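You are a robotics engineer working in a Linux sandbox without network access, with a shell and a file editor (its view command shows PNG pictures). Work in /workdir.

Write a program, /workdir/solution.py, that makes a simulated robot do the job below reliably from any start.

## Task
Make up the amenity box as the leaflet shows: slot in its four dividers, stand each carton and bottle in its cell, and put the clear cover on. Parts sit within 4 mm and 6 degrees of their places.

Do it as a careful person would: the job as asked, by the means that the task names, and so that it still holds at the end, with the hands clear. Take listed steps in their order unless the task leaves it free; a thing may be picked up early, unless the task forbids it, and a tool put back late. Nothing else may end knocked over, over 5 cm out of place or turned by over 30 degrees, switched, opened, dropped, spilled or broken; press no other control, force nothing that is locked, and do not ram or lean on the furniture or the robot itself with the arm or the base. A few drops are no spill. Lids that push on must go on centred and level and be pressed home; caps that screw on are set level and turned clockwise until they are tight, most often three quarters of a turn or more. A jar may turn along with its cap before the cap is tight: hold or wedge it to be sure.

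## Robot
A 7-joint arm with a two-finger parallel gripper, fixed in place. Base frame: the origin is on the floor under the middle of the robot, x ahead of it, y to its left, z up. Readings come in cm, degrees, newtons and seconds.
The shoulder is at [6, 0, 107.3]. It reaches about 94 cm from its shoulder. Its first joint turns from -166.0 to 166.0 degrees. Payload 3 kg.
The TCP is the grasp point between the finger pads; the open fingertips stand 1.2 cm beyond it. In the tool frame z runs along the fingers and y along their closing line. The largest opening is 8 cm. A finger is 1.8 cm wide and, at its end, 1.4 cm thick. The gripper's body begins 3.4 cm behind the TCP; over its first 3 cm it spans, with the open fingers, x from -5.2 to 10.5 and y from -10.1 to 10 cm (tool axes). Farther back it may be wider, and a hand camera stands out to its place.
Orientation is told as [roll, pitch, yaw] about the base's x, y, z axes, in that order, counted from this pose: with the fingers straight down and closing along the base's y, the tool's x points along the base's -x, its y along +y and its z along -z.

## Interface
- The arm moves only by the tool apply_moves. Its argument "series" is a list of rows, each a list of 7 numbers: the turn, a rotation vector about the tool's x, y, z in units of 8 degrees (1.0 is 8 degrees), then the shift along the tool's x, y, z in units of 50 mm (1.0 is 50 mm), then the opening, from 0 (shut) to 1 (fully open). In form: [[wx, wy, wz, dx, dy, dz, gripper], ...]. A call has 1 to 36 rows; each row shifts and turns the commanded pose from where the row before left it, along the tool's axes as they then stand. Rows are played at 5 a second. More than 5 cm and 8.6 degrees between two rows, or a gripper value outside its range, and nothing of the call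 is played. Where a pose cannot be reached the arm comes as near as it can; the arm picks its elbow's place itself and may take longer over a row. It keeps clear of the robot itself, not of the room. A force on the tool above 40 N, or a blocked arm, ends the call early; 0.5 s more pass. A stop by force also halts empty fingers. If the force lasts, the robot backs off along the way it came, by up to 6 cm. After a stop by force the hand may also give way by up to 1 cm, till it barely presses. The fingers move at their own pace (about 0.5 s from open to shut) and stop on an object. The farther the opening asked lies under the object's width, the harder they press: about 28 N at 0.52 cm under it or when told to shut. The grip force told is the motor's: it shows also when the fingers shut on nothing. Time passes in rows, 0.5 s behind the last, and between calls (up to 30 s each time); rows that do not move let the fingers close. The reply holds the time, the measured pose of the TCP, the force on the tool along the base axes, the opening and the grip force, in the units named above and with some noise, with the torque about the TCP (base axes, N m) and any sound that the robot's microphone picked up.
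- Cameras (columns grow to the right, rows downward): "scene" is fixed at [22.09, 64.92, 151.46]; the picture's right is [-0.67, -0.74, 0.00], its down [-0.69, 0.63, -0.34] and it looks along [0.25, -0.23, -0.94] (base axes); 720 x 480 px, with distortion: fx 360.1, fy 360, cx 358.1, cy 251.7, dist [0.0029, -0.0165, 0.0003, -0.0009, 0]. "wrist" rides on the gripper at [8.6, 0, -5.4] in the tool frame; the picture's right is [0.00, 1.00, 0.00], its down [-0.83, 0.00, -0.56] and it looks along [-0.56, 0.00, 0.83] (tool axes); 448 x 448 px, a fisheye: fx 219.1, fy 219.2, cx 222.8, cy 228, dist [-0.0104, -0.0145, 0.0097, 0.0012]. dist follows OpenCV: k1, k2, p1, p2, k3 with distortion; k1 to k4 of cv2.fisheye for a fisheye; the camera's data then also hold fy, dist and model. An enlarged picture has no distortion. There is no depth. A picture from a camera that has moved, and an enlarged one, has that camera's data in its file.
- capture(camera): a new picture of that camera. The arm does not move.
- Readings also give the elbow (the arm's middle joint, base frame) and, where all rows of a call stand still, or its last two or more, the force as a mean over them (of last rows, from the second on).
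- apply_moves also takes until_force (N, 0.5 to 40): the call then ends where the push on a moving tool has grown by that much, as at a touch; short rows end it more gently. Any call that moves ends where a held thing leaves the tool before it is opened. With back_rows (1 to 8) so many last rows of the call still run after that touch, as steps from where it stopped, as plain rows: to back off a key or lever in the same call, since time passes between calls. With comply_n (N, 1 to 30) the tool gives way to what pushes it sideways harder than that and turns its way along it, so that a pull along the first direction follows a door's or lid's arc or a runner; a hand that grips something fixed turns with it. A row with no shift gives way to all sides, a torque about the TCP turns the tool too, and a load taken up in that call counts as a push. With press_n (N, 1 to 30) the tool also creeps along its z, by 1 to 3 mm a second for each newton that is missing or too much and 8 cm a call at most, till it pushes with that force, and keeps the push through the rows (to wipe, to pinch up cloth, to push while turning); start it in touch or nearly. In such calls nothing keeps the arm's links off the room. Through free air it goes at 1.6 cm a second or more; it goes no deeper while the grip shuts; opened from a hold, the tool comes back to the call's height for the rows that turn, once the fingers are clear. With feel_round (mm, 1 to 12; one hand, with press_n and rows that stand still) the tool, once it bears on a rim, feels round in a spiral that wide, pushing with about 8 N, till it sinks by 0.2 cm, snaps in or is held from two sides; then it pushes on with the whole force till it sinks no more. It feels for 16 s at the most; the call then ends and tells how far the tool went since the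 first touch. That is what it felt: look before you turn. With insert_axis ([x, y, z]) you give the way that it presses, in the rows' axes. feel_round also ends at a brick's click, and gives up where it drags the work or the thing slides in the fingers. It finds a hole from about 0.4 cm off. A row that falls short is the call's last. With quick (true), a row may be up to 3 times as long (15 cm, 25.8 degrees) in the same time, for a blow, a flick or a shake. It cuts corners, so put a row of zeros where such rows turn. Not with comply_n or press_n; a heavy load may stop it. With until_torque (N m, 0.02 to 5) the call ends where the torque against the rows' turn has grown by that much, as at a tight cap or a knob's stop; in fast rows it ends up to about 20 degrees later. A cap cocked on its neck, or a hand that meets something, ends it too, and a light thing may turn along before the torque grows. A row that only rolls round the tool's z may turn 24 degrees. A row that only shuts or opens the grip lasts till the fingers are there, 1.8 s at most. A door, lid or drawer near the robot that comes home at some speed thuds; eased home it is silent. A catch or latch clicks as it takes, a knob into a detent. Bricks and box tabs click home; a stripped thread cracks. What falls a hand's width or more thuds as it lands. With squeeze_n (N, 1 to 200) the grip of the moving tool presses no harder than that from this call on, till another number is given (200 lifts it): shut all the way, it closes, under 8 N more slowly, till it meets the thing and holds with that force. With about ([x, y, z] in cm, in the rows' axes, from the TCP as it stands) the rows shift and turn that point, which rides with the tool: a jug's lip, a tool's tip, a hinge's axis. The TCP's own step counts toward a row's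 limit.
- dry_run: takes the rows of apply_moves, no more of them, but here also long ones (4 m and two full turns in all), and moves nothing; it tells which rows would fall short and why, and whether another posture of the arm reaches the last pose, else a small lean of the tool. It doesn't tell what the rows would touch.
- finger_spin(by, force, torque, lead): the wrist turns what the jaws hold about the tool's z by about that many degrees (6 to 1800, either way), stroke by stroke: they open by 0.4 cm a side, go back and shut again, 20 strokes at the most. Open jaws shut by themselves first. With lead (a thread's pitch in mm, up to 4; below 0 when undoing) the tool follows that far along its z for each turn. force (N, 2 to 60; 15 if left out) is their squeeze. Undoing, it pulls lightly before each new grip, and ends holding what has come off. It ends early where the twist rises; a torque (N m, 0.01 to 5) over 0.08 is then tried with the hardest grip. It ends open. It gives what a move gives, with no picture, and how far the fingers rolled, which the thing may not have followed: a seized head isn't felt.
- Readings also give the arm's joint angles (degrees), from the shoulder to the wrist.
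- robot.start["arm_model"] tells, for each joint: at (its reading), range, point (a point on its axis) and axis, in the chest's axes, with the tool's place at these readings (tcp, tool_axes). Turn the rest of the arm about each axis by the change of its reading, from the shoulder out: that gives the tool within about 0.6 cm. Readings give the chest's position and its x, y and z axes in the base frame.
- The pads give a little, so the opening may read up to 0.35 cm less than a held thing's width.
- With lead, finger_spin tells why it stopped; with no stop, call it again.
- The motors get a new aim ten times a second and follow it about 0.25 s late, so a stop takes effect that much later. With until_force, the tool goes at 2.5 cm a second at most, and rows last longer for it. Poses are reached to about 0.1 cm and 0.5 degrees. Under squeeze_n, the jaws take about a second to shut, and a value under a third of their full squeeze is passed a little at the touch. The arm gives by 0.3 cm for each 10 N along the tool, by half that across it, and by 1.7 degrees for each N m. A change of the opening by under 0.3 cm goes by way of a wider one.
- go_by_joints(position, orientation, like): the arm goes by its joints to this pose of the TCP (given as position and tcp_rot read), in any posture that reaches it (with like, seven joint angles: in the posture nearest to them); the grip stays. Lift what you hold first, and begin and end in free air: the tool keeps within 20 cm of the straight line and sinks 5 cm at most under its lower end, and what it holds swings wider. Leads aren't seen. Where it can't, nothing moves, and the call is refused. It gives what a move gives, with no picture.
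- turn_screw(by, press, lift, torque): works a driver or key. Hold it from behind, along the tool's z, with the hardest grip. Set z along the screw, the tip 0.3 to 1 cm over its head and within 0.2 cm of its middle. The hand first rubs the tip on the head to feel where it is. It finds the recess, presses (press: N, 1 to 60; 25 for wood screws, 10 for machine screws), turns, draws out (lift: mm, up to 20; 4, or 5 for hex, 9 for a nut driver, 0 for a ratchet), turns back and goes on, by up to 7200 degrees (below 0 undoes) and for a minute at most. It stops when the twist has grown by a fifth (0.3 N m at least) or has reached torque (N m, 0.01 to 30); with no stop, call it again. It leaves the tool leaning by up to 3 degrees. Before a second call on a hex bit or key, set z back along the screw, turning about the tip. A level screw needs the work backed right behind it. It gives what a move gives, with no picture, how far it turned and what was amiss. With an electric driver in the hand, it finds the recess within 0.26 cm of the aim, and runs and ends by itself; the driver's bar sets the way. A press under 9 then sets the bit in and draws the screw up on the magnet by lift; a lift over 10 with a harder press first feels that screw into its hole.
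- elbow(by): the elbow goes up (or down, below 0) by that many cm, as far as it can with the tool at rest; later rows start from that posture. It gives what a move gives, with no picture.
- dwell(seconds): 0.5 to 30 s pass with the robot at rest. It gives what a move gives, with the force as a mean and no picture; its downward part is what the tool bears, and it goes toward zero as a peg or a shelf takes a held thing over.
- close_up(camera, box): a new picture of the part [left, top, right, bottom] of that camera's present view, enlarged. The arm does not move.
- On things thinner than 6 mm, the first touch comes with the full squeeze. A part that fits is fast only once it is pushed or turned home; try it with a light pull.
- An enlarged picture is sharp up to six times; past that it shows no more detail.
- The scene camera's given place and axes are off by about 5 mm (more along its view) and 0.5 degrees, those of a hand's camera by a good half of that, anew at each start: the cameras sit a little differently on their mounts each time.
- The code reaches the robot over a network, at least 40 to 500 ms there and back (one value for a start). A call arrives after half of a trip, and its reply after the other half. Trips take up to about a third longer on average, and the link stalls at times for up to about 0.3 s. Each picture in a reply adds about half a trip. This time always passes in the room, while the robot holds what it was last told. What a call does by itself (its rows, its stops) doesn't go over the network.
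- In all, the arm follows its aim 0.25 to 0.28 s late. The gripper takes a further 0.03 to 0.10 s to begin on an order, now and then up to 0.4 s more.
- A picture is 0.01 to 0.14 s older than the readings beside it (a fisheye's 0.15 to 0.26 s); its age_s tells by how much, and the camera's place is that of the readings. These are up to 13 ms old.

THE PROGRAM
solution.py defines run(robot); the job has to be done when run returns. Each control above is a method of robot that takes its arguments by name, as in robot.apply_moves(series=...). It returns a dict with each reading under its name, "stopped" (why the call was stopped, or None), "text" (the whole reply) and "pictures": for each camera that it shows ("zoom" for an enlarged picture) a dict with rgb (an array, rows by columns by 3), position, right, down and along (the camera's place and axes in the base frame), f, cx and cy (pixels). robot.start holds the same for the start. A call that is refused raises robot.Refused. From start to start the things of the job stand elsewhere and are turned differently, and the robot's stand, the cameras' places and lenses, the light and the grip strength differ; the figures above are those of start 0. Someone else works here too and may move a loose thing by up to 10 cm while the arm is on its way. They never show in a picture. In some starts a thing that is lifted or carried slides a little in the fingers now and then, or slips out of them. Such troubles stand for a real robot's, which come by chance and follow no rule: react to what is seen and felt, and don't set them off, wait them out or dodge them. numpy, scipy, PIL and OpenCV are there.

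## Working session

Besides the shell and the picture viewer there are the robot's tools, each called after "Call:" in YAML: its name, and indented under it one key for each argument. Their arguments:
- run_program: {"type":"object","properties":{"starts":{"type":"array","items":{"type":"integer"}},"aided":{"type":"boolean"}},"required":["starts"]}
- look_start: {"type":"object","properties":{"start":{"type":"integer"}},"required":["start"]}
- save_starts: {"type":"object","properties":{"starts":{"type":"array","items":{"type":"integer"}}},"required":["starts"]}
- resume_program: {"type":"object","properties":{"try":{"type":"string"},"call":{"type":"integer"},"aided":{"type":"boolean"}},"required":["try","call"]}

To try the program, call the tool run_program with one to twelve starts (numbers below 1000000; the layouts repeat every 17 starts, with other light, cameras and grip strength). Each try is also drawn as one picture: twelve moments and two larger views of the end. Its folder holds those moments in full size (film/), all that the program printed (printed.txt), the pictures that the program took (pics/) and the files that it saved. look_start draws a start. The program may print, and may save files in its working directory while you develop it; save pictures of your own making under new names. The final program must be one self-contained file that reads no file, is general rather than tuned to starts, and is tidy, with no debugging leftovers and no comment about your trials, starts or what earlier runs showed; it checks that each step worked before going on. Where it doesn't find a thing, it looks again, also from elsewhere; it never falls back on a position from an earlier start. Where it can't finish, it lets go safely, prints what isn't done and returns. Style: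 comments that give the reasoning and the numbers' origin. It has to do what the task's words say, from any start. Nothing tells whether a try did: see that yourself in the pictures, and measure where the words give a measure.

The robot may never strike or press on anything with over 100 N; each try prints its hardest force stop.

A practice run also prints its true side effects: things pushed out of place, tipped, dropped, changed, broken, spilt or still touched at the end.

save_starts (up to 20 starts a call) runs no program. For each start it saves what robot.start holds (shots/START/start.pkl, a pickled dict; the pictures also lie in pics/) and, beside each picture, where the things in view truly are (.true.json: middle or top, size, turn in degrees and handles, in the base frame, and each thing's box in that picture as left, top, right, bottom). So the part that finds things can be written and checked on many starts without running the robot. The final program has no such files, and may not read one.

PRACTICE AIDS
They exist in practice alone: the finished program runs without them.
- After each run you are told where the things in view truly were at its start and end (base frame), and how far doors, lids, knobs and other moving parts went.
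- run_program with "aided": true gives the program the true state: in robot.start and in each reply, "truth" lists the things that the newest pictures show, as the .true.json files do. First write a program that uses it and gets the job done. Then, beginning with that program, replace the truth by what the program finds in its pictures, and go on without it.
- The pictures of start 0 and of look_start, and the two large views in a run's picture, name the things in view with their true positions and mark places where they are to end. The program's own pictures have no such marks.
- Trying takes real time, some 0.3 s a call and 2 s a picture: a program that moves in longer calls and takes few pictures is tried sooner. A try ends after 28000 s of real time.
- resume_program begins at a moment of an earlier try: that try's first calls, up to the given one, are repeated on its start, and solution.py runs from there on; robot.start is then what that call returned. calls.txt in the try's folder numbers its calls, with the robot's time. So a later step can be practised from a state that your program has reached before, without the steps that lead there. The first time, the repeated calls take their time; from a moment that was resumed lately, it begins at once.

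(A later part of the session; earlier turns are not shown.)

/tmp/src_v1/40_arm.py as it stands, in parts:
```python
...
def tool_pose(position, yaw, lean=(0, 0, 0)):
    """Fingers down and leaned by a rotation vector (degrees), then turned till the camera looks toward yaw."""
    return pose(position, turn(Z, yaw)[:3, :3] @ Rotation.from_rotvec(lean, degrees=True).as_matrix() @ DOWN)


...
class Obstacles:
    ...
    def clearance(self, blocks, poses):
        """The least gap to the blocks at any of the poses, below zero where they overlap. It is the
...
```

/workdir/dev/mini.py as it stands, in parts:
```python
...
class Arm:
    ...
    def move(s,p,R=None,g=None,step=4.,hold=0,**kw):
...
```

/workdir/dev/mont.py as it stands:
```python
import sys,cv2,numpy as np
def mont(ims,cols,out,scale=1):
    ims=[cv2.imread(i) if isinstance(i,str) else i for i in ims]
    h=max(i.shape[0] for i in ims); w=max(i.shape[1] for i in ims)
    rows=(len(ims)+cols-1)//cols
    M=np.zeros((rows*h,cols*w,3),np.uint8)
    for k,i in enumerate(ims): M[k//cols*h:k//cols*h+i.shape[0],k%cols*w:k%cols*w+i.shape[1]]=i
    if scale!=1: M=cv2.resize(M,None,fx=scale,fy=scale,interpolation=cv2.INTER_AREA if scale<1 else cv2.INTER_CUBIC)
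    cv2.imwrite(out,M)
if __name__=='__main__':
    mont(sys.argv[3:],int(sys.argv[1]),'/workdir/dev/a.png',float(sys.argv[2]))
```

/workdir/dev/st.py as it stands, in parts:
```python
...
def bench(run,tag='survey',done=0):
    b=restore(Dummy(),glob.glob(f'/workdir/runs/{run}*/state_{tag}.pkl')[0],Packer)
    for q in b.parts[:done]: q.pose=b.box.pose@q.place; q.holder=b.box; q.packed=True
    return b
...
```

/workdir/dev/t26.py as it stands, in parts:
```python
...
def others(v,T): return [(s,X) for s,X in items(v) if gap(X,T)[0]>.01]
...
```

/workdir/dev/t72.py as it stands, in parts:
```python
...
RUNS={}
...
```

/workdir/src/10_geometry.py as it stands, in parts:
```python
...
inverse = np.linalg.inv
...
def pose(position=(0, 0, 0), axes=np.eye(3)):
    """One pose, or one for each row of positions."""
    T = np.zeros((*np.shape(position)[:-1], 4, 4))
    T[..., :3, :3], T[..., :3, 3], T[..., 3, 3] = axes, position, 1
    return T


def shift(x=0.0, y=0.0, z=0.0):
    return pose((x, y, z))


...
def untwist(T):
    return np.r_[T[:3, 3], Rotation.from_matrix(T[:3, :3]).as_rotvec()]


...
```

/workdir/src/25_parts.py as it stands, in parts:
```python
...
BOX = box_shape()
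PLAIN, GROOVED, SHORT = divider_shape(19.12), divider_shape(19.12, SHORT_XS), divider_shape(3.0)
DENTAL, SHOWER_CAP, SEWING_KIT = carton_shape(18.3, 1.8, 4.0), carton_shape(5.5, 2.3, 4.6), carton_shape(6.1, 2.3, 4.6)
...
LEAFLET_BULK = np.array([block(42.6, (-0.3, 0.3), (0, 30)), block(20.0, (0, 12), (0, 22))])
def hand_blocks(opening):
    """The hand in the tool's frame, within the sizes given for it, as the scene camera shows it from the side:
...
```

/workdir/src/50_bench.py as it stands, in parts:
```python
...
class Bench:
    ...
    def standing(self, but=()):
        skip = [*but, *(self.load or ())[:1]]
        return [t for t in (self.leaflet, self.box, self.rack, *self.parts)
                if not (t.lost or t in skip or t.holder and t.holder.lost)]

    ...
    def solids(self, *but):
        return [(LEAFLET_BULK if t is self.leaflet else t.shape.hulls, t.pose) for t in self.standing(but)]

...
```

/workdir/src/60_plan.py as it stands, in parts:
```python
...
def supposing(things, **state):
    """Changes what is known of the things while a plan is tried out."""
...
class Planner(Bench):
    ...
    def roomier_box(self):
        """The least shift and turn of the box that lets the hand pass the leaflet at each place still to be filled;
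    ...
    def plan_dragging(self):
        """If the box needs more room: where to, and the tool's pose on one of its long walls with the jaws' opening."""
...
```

Call:
run_program:
  starts: [510,511,512,513,514,515,516]

```text
start 510: the program ran to its end; ended at 594 s after 365 calls; force stops 0; side effects: none; picture: runs/055_start510/film.png
truly, at the start (base frame, cm): amenity box middle [53.2, 53.0, 81.7], turned -43.0 degrees; plain long divider middle [34.6, 66.4, 82.2], turned 46.0 degrees; grooved long divider middle [37.3, 63.9, 82.2], turned 46.0 degrees; short divider middle [36.2, 58.0, 82.2], turned 46.0 degrees; short divider middle [43.1, 65.1, 82.2], turned 46.0 degrees; dental kit carton middle [60.5, 35.9, 82.0], turned -144.0 degrees; dental kit carton middle [44.1, 46.0, 82.0], turned -36.0 degrees; shower cap carton middle [62.6, 24.4, 82.3], turned -132.0 degrees; sewing kit carton middle [76.3, 22.6, 82.3], turned -163.0 degrees; lotion bottle middle [79.7, 14.7, 82.9], turned -46.0 degrees; lotion bottle middle [70.8, 14.4, 82.9], turned -97.0 degrees; clear cover middle [29.8, 73.7, 84.4], turned 46.0 degrees; divider rack middle [37.1, 64.0, 80.8], turned -44.0 degrees; leaflet middle [66.7, 63.4, 94.3], turned -45.0 degrees
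truly, at the end (base frame, cm): amenity box middle [51.9, 51.7, 81.7], turned -43.0 degrees; plain long divider middle [53.2, 53.0, 82.8], turned 137.0 degrees; grooved long divider middle [51.4, 51.1, 82.8], turned -43.0 degrees; short divider middle [47.6, 52.3, 82.8], turned 47.0 degrees; short divider middle [52.5, 47.8, 82.8], turned 46.0 degrees; dental kit carton middle [53.9, 53.9, 83.2], turned -43.0 degrees; dental kit carton middle [52.3, 52.1, 83.2], turned -43.0 degrees; shower cap carton middle [45.4, 54.4, 83.5], turned -44.0 degrees; sewing kit carton middle [50.1, 50.0, 83.5], turned -44.0 degrees; lotion bottle middle [56.1, 44.2, 84.1], turned -14.0 degrees; lotion bottle middle [53.8, 46.5, 84.1], turned -50.0 degrees; clear cover middle [52.0, 51.7, 85.6], turned -43.0 degrees; divider rack middle [37.2, 63.9, 80.8], turned -44.0 degrees; leaflet middle [66.7, 63.4, 94.3], turned -45.0 degrees
truly, parts that move: top amenity cupboard drawer slides from 0 (shut) to 308 (open) mm: 0 at the start, 0 to 0 on the way, 0 at the end; left amenity cupboard door turns from 0 (shut) to 108 (open) degrees: 0 at the start, 0 to 0 on the way, 0 at the end
The box is made up.

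start 511: the program ran to its end; ended at 941 s after 455 calls; force stops 0; side effects: none; picture: runs/055_start511/film.png
truly, at the start (base frame, cm): amenity box middle [50.1, 48.4, 81.7], turned -32.0 degrees; plain long divider middle [34.3, 65.2, 82.2], turned 47.0 degrees; grooved long divider middle [37.0, 62.8, 82.2], turned 47.0 degrees; short divider middle [36.1, 56.8, 82.2], turned 47.0 degrees; short divider middle [42.8, 64.2, 82.2], turned 47.0 degrees; dental kit carton middle [89.4, 36.5, 82.0], turned -43.0 degrees; dental kit carton middle [66.2, 32.5, 82.0], turned 50.0 degrees; shower cap carton middle [87.9, 28.5, 82.3], turned -171.0 degrees; sewing kit carton middle [73.9, 30.9, 82.3], turned 27.0 degrees; lotion bottle middle [76.2, 21.8, 82.9], turned -40.0 degrees; lotion bottle middle [74.8, 13.7, 82.9], turned -19.0 degrees; clear cover middle [25.8, 70.9, 84.4], turned 42.0 degrees
truly, at the end (base frame, cm): amenity box middle [50.1, 48.5, 81.7], turned -32.0 degrees; plain long divider middle [51.1, 50.0, 82.8], turned -32.0 degrees; grooved long divider middle [49.7, 47.7, 82.8], turned -32.0 degrees; short divider middle [45.8, 48.3, 82.8], turned 57.0 degrees; short divider middle [51.4, 44.7, 82.8], turned 57.0 degrees; dental kit carton middle [51.6, 51.0, 83.2], turned -32.0 degrees; dental kit carton middle [50.4, 48.9, 83.2], turned 148.0 degrees; shower cap carton middle [43.3, 49.9, 83.5], turned -32.0 degrees; sewing kit carton middle [48.7, 46.4, 83.5], turned -32.0 degrees; lotion bottle middle [55.7, 42.1, 84.1], turned 139.0 degrees; lotion bottle middle [53.0, 43.7, 84.1], turned 38.0 degrees; clear cover middle [50.1, 48.4, 85.6], turned -32.0 degrees; divider rack middle [36.8, 62.9, 80.8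], turned -42.0 degrees; leaflet middle [66.0, 64.2, 94.3], turned -46.0 degrees
truly, parts that move: top amenity cupboard drawer slides from 0 (shut) to 308 (open) mm: 0 at the start, 0 to 0 on the way, 0 at the end; left amenity cupboard door turns from 0 (shut) to 108 (open) degrees: 0 at the start, 0 to 0 on the way, 0 at the end; middle amenity cupboard drawer slides from 0 (shut) to 308 (open) mm: 0 at the start, 0 to 0 on the way, 0 at the end
Setback: the sewing kit slipped out of the fingers
Setback: the sewing kit slipped out of the fingers
Setback: the right bottle slipped out of the fingers
The box is made up.

start 512: the program ran to its end; ended at 1459 s after 357 calls; force stops 0; side effects: none; picture: runs/055_start512/film.png
truly, at the start (base frame, cm): amenity box middle [58.3, 54.7, 81.7], turned -46.0 degrees; plain long divider middle [40.4, 68.1, 82.2], turned 44.0 degrees; grooved long divider middle [43.0, 65.5, 82.2], turned 44.0 degrees; short divider middle [41.7, 59.6, 82.2], turned 44.0 degrees; short divider middle [48.9, 66.6, 82.2], turned 44.0 degrees; dental kit carton middle [53.1, 39.5, 82.0], turned 129.0 degrees; dental kit carton middle [60.7, 39.3, 82.0], turned -45.0 degrees; shower cap carton middle [74.9, 24.2, 82.3], turned 138.0 degrees; sewing kit carton middle [82.3, 17.4, 82.3], turned -148.0 degrees; lotion bottle middle [67.1, 26.7, 82.9], turned -114.0 degrees; lotion bottle middle [66.9, 40.7, 82.9], turned -114.0 degrees; clear cover middle [30.2, 75.4, 84.4], turned 46.0 degrees
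truly, at the end (base frame, cm): amenity box middle [61.3, 55.0, 81.7], turned -46.0 degrees; plain long divider middle [48.3, 59.2, 81.1], turned 56.0 degrees; grooved long divider middle [43.2, 65.3, 82.2], turned 44.0 degrees; short divider middle [42.0, 59.4, 82.2], turned 44.0 degrees; short divider middle [49.4, 66.2, 82.2], turned 44.0 degrees; dental kit carton middle [53.1, 39.5, 82.0], turned 129.0 degrees; dental kit carton middle [60.7, 39.3, 82.0], turned -45.0 degrees; shower cap carton middle [74.9, 24.2, 82.3], turned 138.0 degrees; sewing kit carton middle [82.3, 17.4, 82.3], turned -148.0 degrees; lotion bottle middle [67.1, 26.7, 82.9], turned -114.0 degrees; lotion bottle middle [66.9, 40.7, 82.9], turned -114.0 degrees; clear cover middle [30.2, 75.4, 84.4], turned 46.0 degrees; divider rack middle [43.2, 65.3, 80.8], turned -46.0 degrees; leaflet middle [67.0, 69.1, 94.3], turned -45.0 degrees
truly, parts that move: top amenity cupboard drawer slides from 0 (shut) to 308 (open) mm: 0 at the start, 0 to 0 on the way, 0 at the end; left amenity cupboard door turns from 0 (shut) to 108 (open) degrees: 0 at the start, 0 to 0 on the way, 0 at the end
Setback: the box is no longer where it was
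Setback: the plain long divider slipped out of the fingers
Setback: the hand touched something on its way to the plain long divider
Setback: the hand touched something on its way to the plain long divider
Not in place: plain long divider, grooved long divider, left short divider, right short divider, blue dental kit, green dental kit, shower cap, sewing kit, left bottle, right bottle, cover.

start 513: the program ran to its end; ended at 792 s after 356 calls; force stops 0; side effects: none; picture: runs/055_start513/film.png
truly, at the start (base frame, cm): amenity box middle [43.4, 56.6, 81.7], turned 166.0 degrees; plain long divider middle [28.3, 73.5, 82.2], turned 45.0 degrees; grooved long divider middle [30.9, 71.0, 82.2], turned 45.0 degrees; short divider middle [29.7, 65.1, 82.2], turned 45.0 degrees; short divider middle [36.8, 72.1, 82.2], turned 45.0 degrees; dental kit carton middle [56.8, 43.1, 82.0], turned 36.0 degrees; dental kit carton middle [59.5, 26.3, 82.0], turned 137.0 degrees; shower cap carton middle [73.5, 22.5, 82.3], turned 66.0 degrees; sewing kit carton middle [74.6, 46.1, 82.3], turned -59.0 degrees; lotion bottle middle [80.4, 27.8, 82.9], turned -36.0 degrees; lotion bottle middle [61.8, 31.0, 82.9], turned -106.0 degrees; clear cover middle [21.5, 79.4, 84.4], turned 43.0 degrees
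truly, at the end (base frame, cm): amenity box middle [43.4, 56.5, 81.7], turned 165.0 degrees; plain long divider middle [42.9, 54.8, 82.8], turned 165.0 degrees; grooved long divider middle [43.6, 57.3, 82.8], turned 165.0 degrees; short divider middle [47.6, 57.9, 82.8], turned 75.0 degrees; short divider middle [41.1, 59.6, 82.8], turned 75.0 degrees; dental kit carton middle [42.6, 53.7, 83.2], turned 165.0 degrees; dental kit carton middle [43.3, 56.0, 83.2], turned 165.0 degrees; shower cap carton middle [50.6, 57.3, 83.5], turned 165.0 degrees; sewing kit carton middle [44.4, 58.7, 83.5], turned -15.0 degrees; lotion bottle middle [36.3, 60.8, 84.1], turned 24.0 degrees; lotion bottle middle [39.6, 60.0, 84.1], turned -46.0 degrees; clear cover middle [43.3, 56.5, 85.6], turned -15.0 degrees; divider rack middle [30.8, 71.1, 80.8], turned -45.0 degrees; leaflet middle [57.0, 73.6, 94.3], turned -44.0 degrees
truly, parts that move: top amenity cupboard drawer slides from 0 (shut) to 308 (open) mm: 0 at the start, 0 to 0 on the way, 0 at the end; left amenity cupboard door turns from 0 (shut) to 108 (open) degrees: 0 at the start, 0 to 0 on the way, 0 at the end
Setback: the cover is no longer where it was
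The box is made up.

start 514: the program ran to its end; ended at 742 s after 394 calls; force stops 0; side effects: none; picture: runs/055_start514/film.png
truly, at the start (base frame, cm): amenity box middle [53.2, 56.6, 81.7], turned -44.0 degrees; plain long divider middle [34.8, 71.8, 82.2], turned 41.0 degrees; grooved long divider middle [37.2, 69.0, 82.2], turned 41.0 degrees; short divider middle [35.7, 63.2, 82.2], turned 41.0 degrees; short divider middle [43.2, 69.8, 82.2], turned 41.0 degrees; dental kit carton middle [63.3, 45.6, 82.0], turned 45.0 degrees; dental kit carton middle [63.9, 37.4, 82.0], turned 34.0 degrees; shower cap carton middle [74.1, 31.1, 82.3], turned -7.0 degrees; sewing kit carton middle [79.9, 41.2, 82.3], turned -133.0 degrees; lotion bottle middle [63.8, 26.1, 82.9], turned 97.0 degrees; lotion bottle middle [84.9, 38.9, 82.9], turned 157.0 degrees; clear cover middle [35.3, 85.7, 84.4], turned 42.0 degrees
truly, at the end (base frame, cm): amenity box middle [53.3, 56.5, 81.7], turned -44.0 degrees; plain long divider middle [54.5, 57.8, 82.8], turned 136.0 degrees; grooved long divider middle [52.8, 55.9, 82.8], turned -44.0 degrees; short divider middle [49.0, 57.3, 82.8], turned 46.0 degrees; short divider middle [53.9, 52.7, 82.8], turned 46.0 degrees; dental kit carton middle [55.4, 58.7, 83.2], turned 136.0 degrees; dental kit carton middle [53.6, 56.9, 83.2], turned 136.0 degrees; shower cap carton middle [46.9, 59.4, 83.5], turned 137.0 degrees; sewing kit carton middle [51.5, 55.0, 83.5], turned -45.0 degrees; lotion bottle middle [55.2, 51.3, 84.1], turned 130.0 degrees; lotion bottle middle [57.5, 49.1, 84.1], turned -126.0 degrees; clear cover middle [53.4, 56.4, 85.6], turned -43.0 degrees; divider rack middle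 [37.0, 69.3, 80.8], turned -49.0 degrees; leaflet middle [64.8, 72.3, 94.3], turned -45.0 degrees
truly, parts that move: top amenity cupboard drawer slides from 0 (shut) to 308 (open) mm: 0 at the start, 0 to 0 on the way, 0 at the end; left amenity cupboard door turns from 0 (shut) to 108 (open) degrees: 0 at the start, 0 to 0 on the way, 0 at the end; middle amenity cupboard drawer slides from 0 (shut) to 308 (open) mm: 0 at the start, 0 to 0 on the way, 0 at the end
Setback: the right short divider slipped out of the fingers
The box is made up.

start 515: the program ran to its end; ended at 753 s after 430 calls; force stops 0; side effects: none; picture: runs/055_start515/film.png
truly, at the start (base frame, cm): amenity box middle [44.3, 54.4, 81.7], turned -45.0 degrees; plain long divider middle [23.5, 67.9, 82.2], turned 51.0 degrees; grooved long divider middle [26.3, 65.6, 82.2], turned 51.0 degrees; short divider middle [25.7, 59.6, 82.2], turned 51.0 degrees; short divider middle [32.1, 67.4, 82.2], turned 51.0 degrees; dental kit carton middle [43.4, 36.6, 82.0], turned -20.0 degrees; dental kit carton middle [62.3, 24.6, 82.0], turned 140.0 degrees; shower cap carton middle [33.0, 45.9, 82.3], turned -178.0 degrees; sewing kit carton middle [61.3, 16.9, 82.3], turned -20.0 degrees; lotion bottle middle [60.0, 46.9, 82.9], turned 58.0 degrees; lotion bottle middle [73.3, 25.5, 82.9], turned -90.0 degrees; clear cover middle [20.4, 78.4, 84.4], turned 43.0 degrees
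truly, at the end (base frame, cm): amenity box middle [42.5, 52.7, 81.7], turned -45.0 degrees; plain long divider middle [43.8, 53.9, 82.8], turned 135.0 degrees; grooved long divider middle [42.0, 52.1, 82.8], turned -45.0 degrees; short divider middle [38.2, 53.5, 82.8], turned 45.0 degrees; short divider middle [43.0, 48.8, 82.8], turned 45.0 degrees; dental kit carton middle [44.6, 54.7, 83.2], turned -45.0 degrees; dental kit carton middle [42.9, 53.1, 83.2], turned 135.0 degrees; shower cap carton middle [36.1, 55.7, 83.5], turned 135.0 degrees; sewing kit carton middle [40.7, 51.2, 83.5], turned 135.0 degrees; lotion bottle middle [44.3, 47.5, 84.1], turned 92.0 degrees; lotion bottle middle [46.6, 45.2, 84.1], turned -60.0 degrees; clear cover middle [42.5, 52.8, 85.6], turned -45.0 degrees; leaflet middle [54.9, 67.5, 94.3], turned -43.0 degrees; divider rack middle [26.3, 65.7, 80.8], turned -40.0 degrees
truly, parts that move: top amenity cupboard drawer slides from 0 (shut) to 308 (open) mm: 0 at the start, 0 to 0 on the way, 0 at the end; left amenity cupboard door turns from 0 (shut) to 108 (open) degrees: 0 at the start, 0 to 0 on the way, 0 at the end; middle amenity cupboard drawer slides from 0 (shut) to 308 (open) mm: 0 at the start, 0 to 0 on the way, 0 at the end
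Setback: the plain long divider slipped out of the fingers
Setback: the cover slipped out of the fingers
The box is made up.

start 516: the program ran to its end; ended at 774 s after 419 calls; force stops 0; side effects: none; picture: runs/055_start516/film.png
truly, at the start (base frame, cm): amenity box middle [51.9, 54.9, 81.7], turned -124.0 degrees; plain long divider middle [37.9, 69.9, 82.2], turned 43.0 degrees; grooved long divider middle [40.4, 67.2, 82.2], turned 43.0 degrees; short divider middle [39.0, 61.4, 82.2], turned 43.0 degrees; short divider middle [46.3, 68.2, 82.2], turned 43.0 degrees; dental kit carton middle [60.4, 40.7, 82.0], turned -99.0 degrees; dental kit carton middle [78.3, 44.6, 82.0], turned -45.0 degrees; shower cap carton middle [75.4, 33.6, 82.3], turned -167.0 degrees; sewing kit carton middle [78.3, 26.5, 82.3], turned -115.0 degrees; lotion bottle middle [65.6, 27.3, 82.9], turned -157.0 degrees; lotion bottle middle [68.6, 35.9, 82.9], turned -32.0 degrees; clear cover middle [25.8, 78.7, 84.4], turned 39.0 degrees
truly, at the end (base frame, cm): amenity box middle [51.9, 54.9, 81.7], turned -124.0 degrees; plain long divider middle [53.4, 53.8, 82.8], turned 56.0 degrees; grooved long divider middle [51.3, 55.3, 82.8], turned -124.0 degrees; short divider middle [52.0, 59.2, 82.8], turned 146.0 degrees; short divider middle [48.2, 53.7, 82.8], turned 146.0 degrees; dental kit carton middle [54.4, 53.1, 83.2], turned -124.0 degrees; dental kit carton middle [52.5, 54.5, 83.2], turned -124.0 degrees; shower cap carton middle [53.6, 61.7, 83.5], turned -124.0 degrees; sewing kit carton middle [50.0, 56.4, 83.5], turned -125.0 degrees; lotion bottle middle [45.3, 49.5, 84.1], turned -131.0 degrees; lotion bottle middle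 [47.3, 52.0, 84.1], turned -22.0 degrees; clear cover middle [51.9, 54.9, 85.6], turned 56.0 degrees; divider rack middle [40.4, 67.2, 80.8], turned -47.0 degrees
truly, parts that move: top amenity cupboard drawer slides from 0 (shut) to 308 (open) mm: 0 at the start, 0 to 0 on the way, 0 at the end; left amenity cupboard door turns from 0 (shut) to 108 (open) degrees: 0 at the start, 0 to 0 on the way, 0 at the end; middle amenity cupboard drawer slides from 0 (shut) to 308 (open) mm: 0 at the start, 0 to 0 on the way, 0 at the end
Setback: the right short divider slipped out of the fingers
The box is made up.
```

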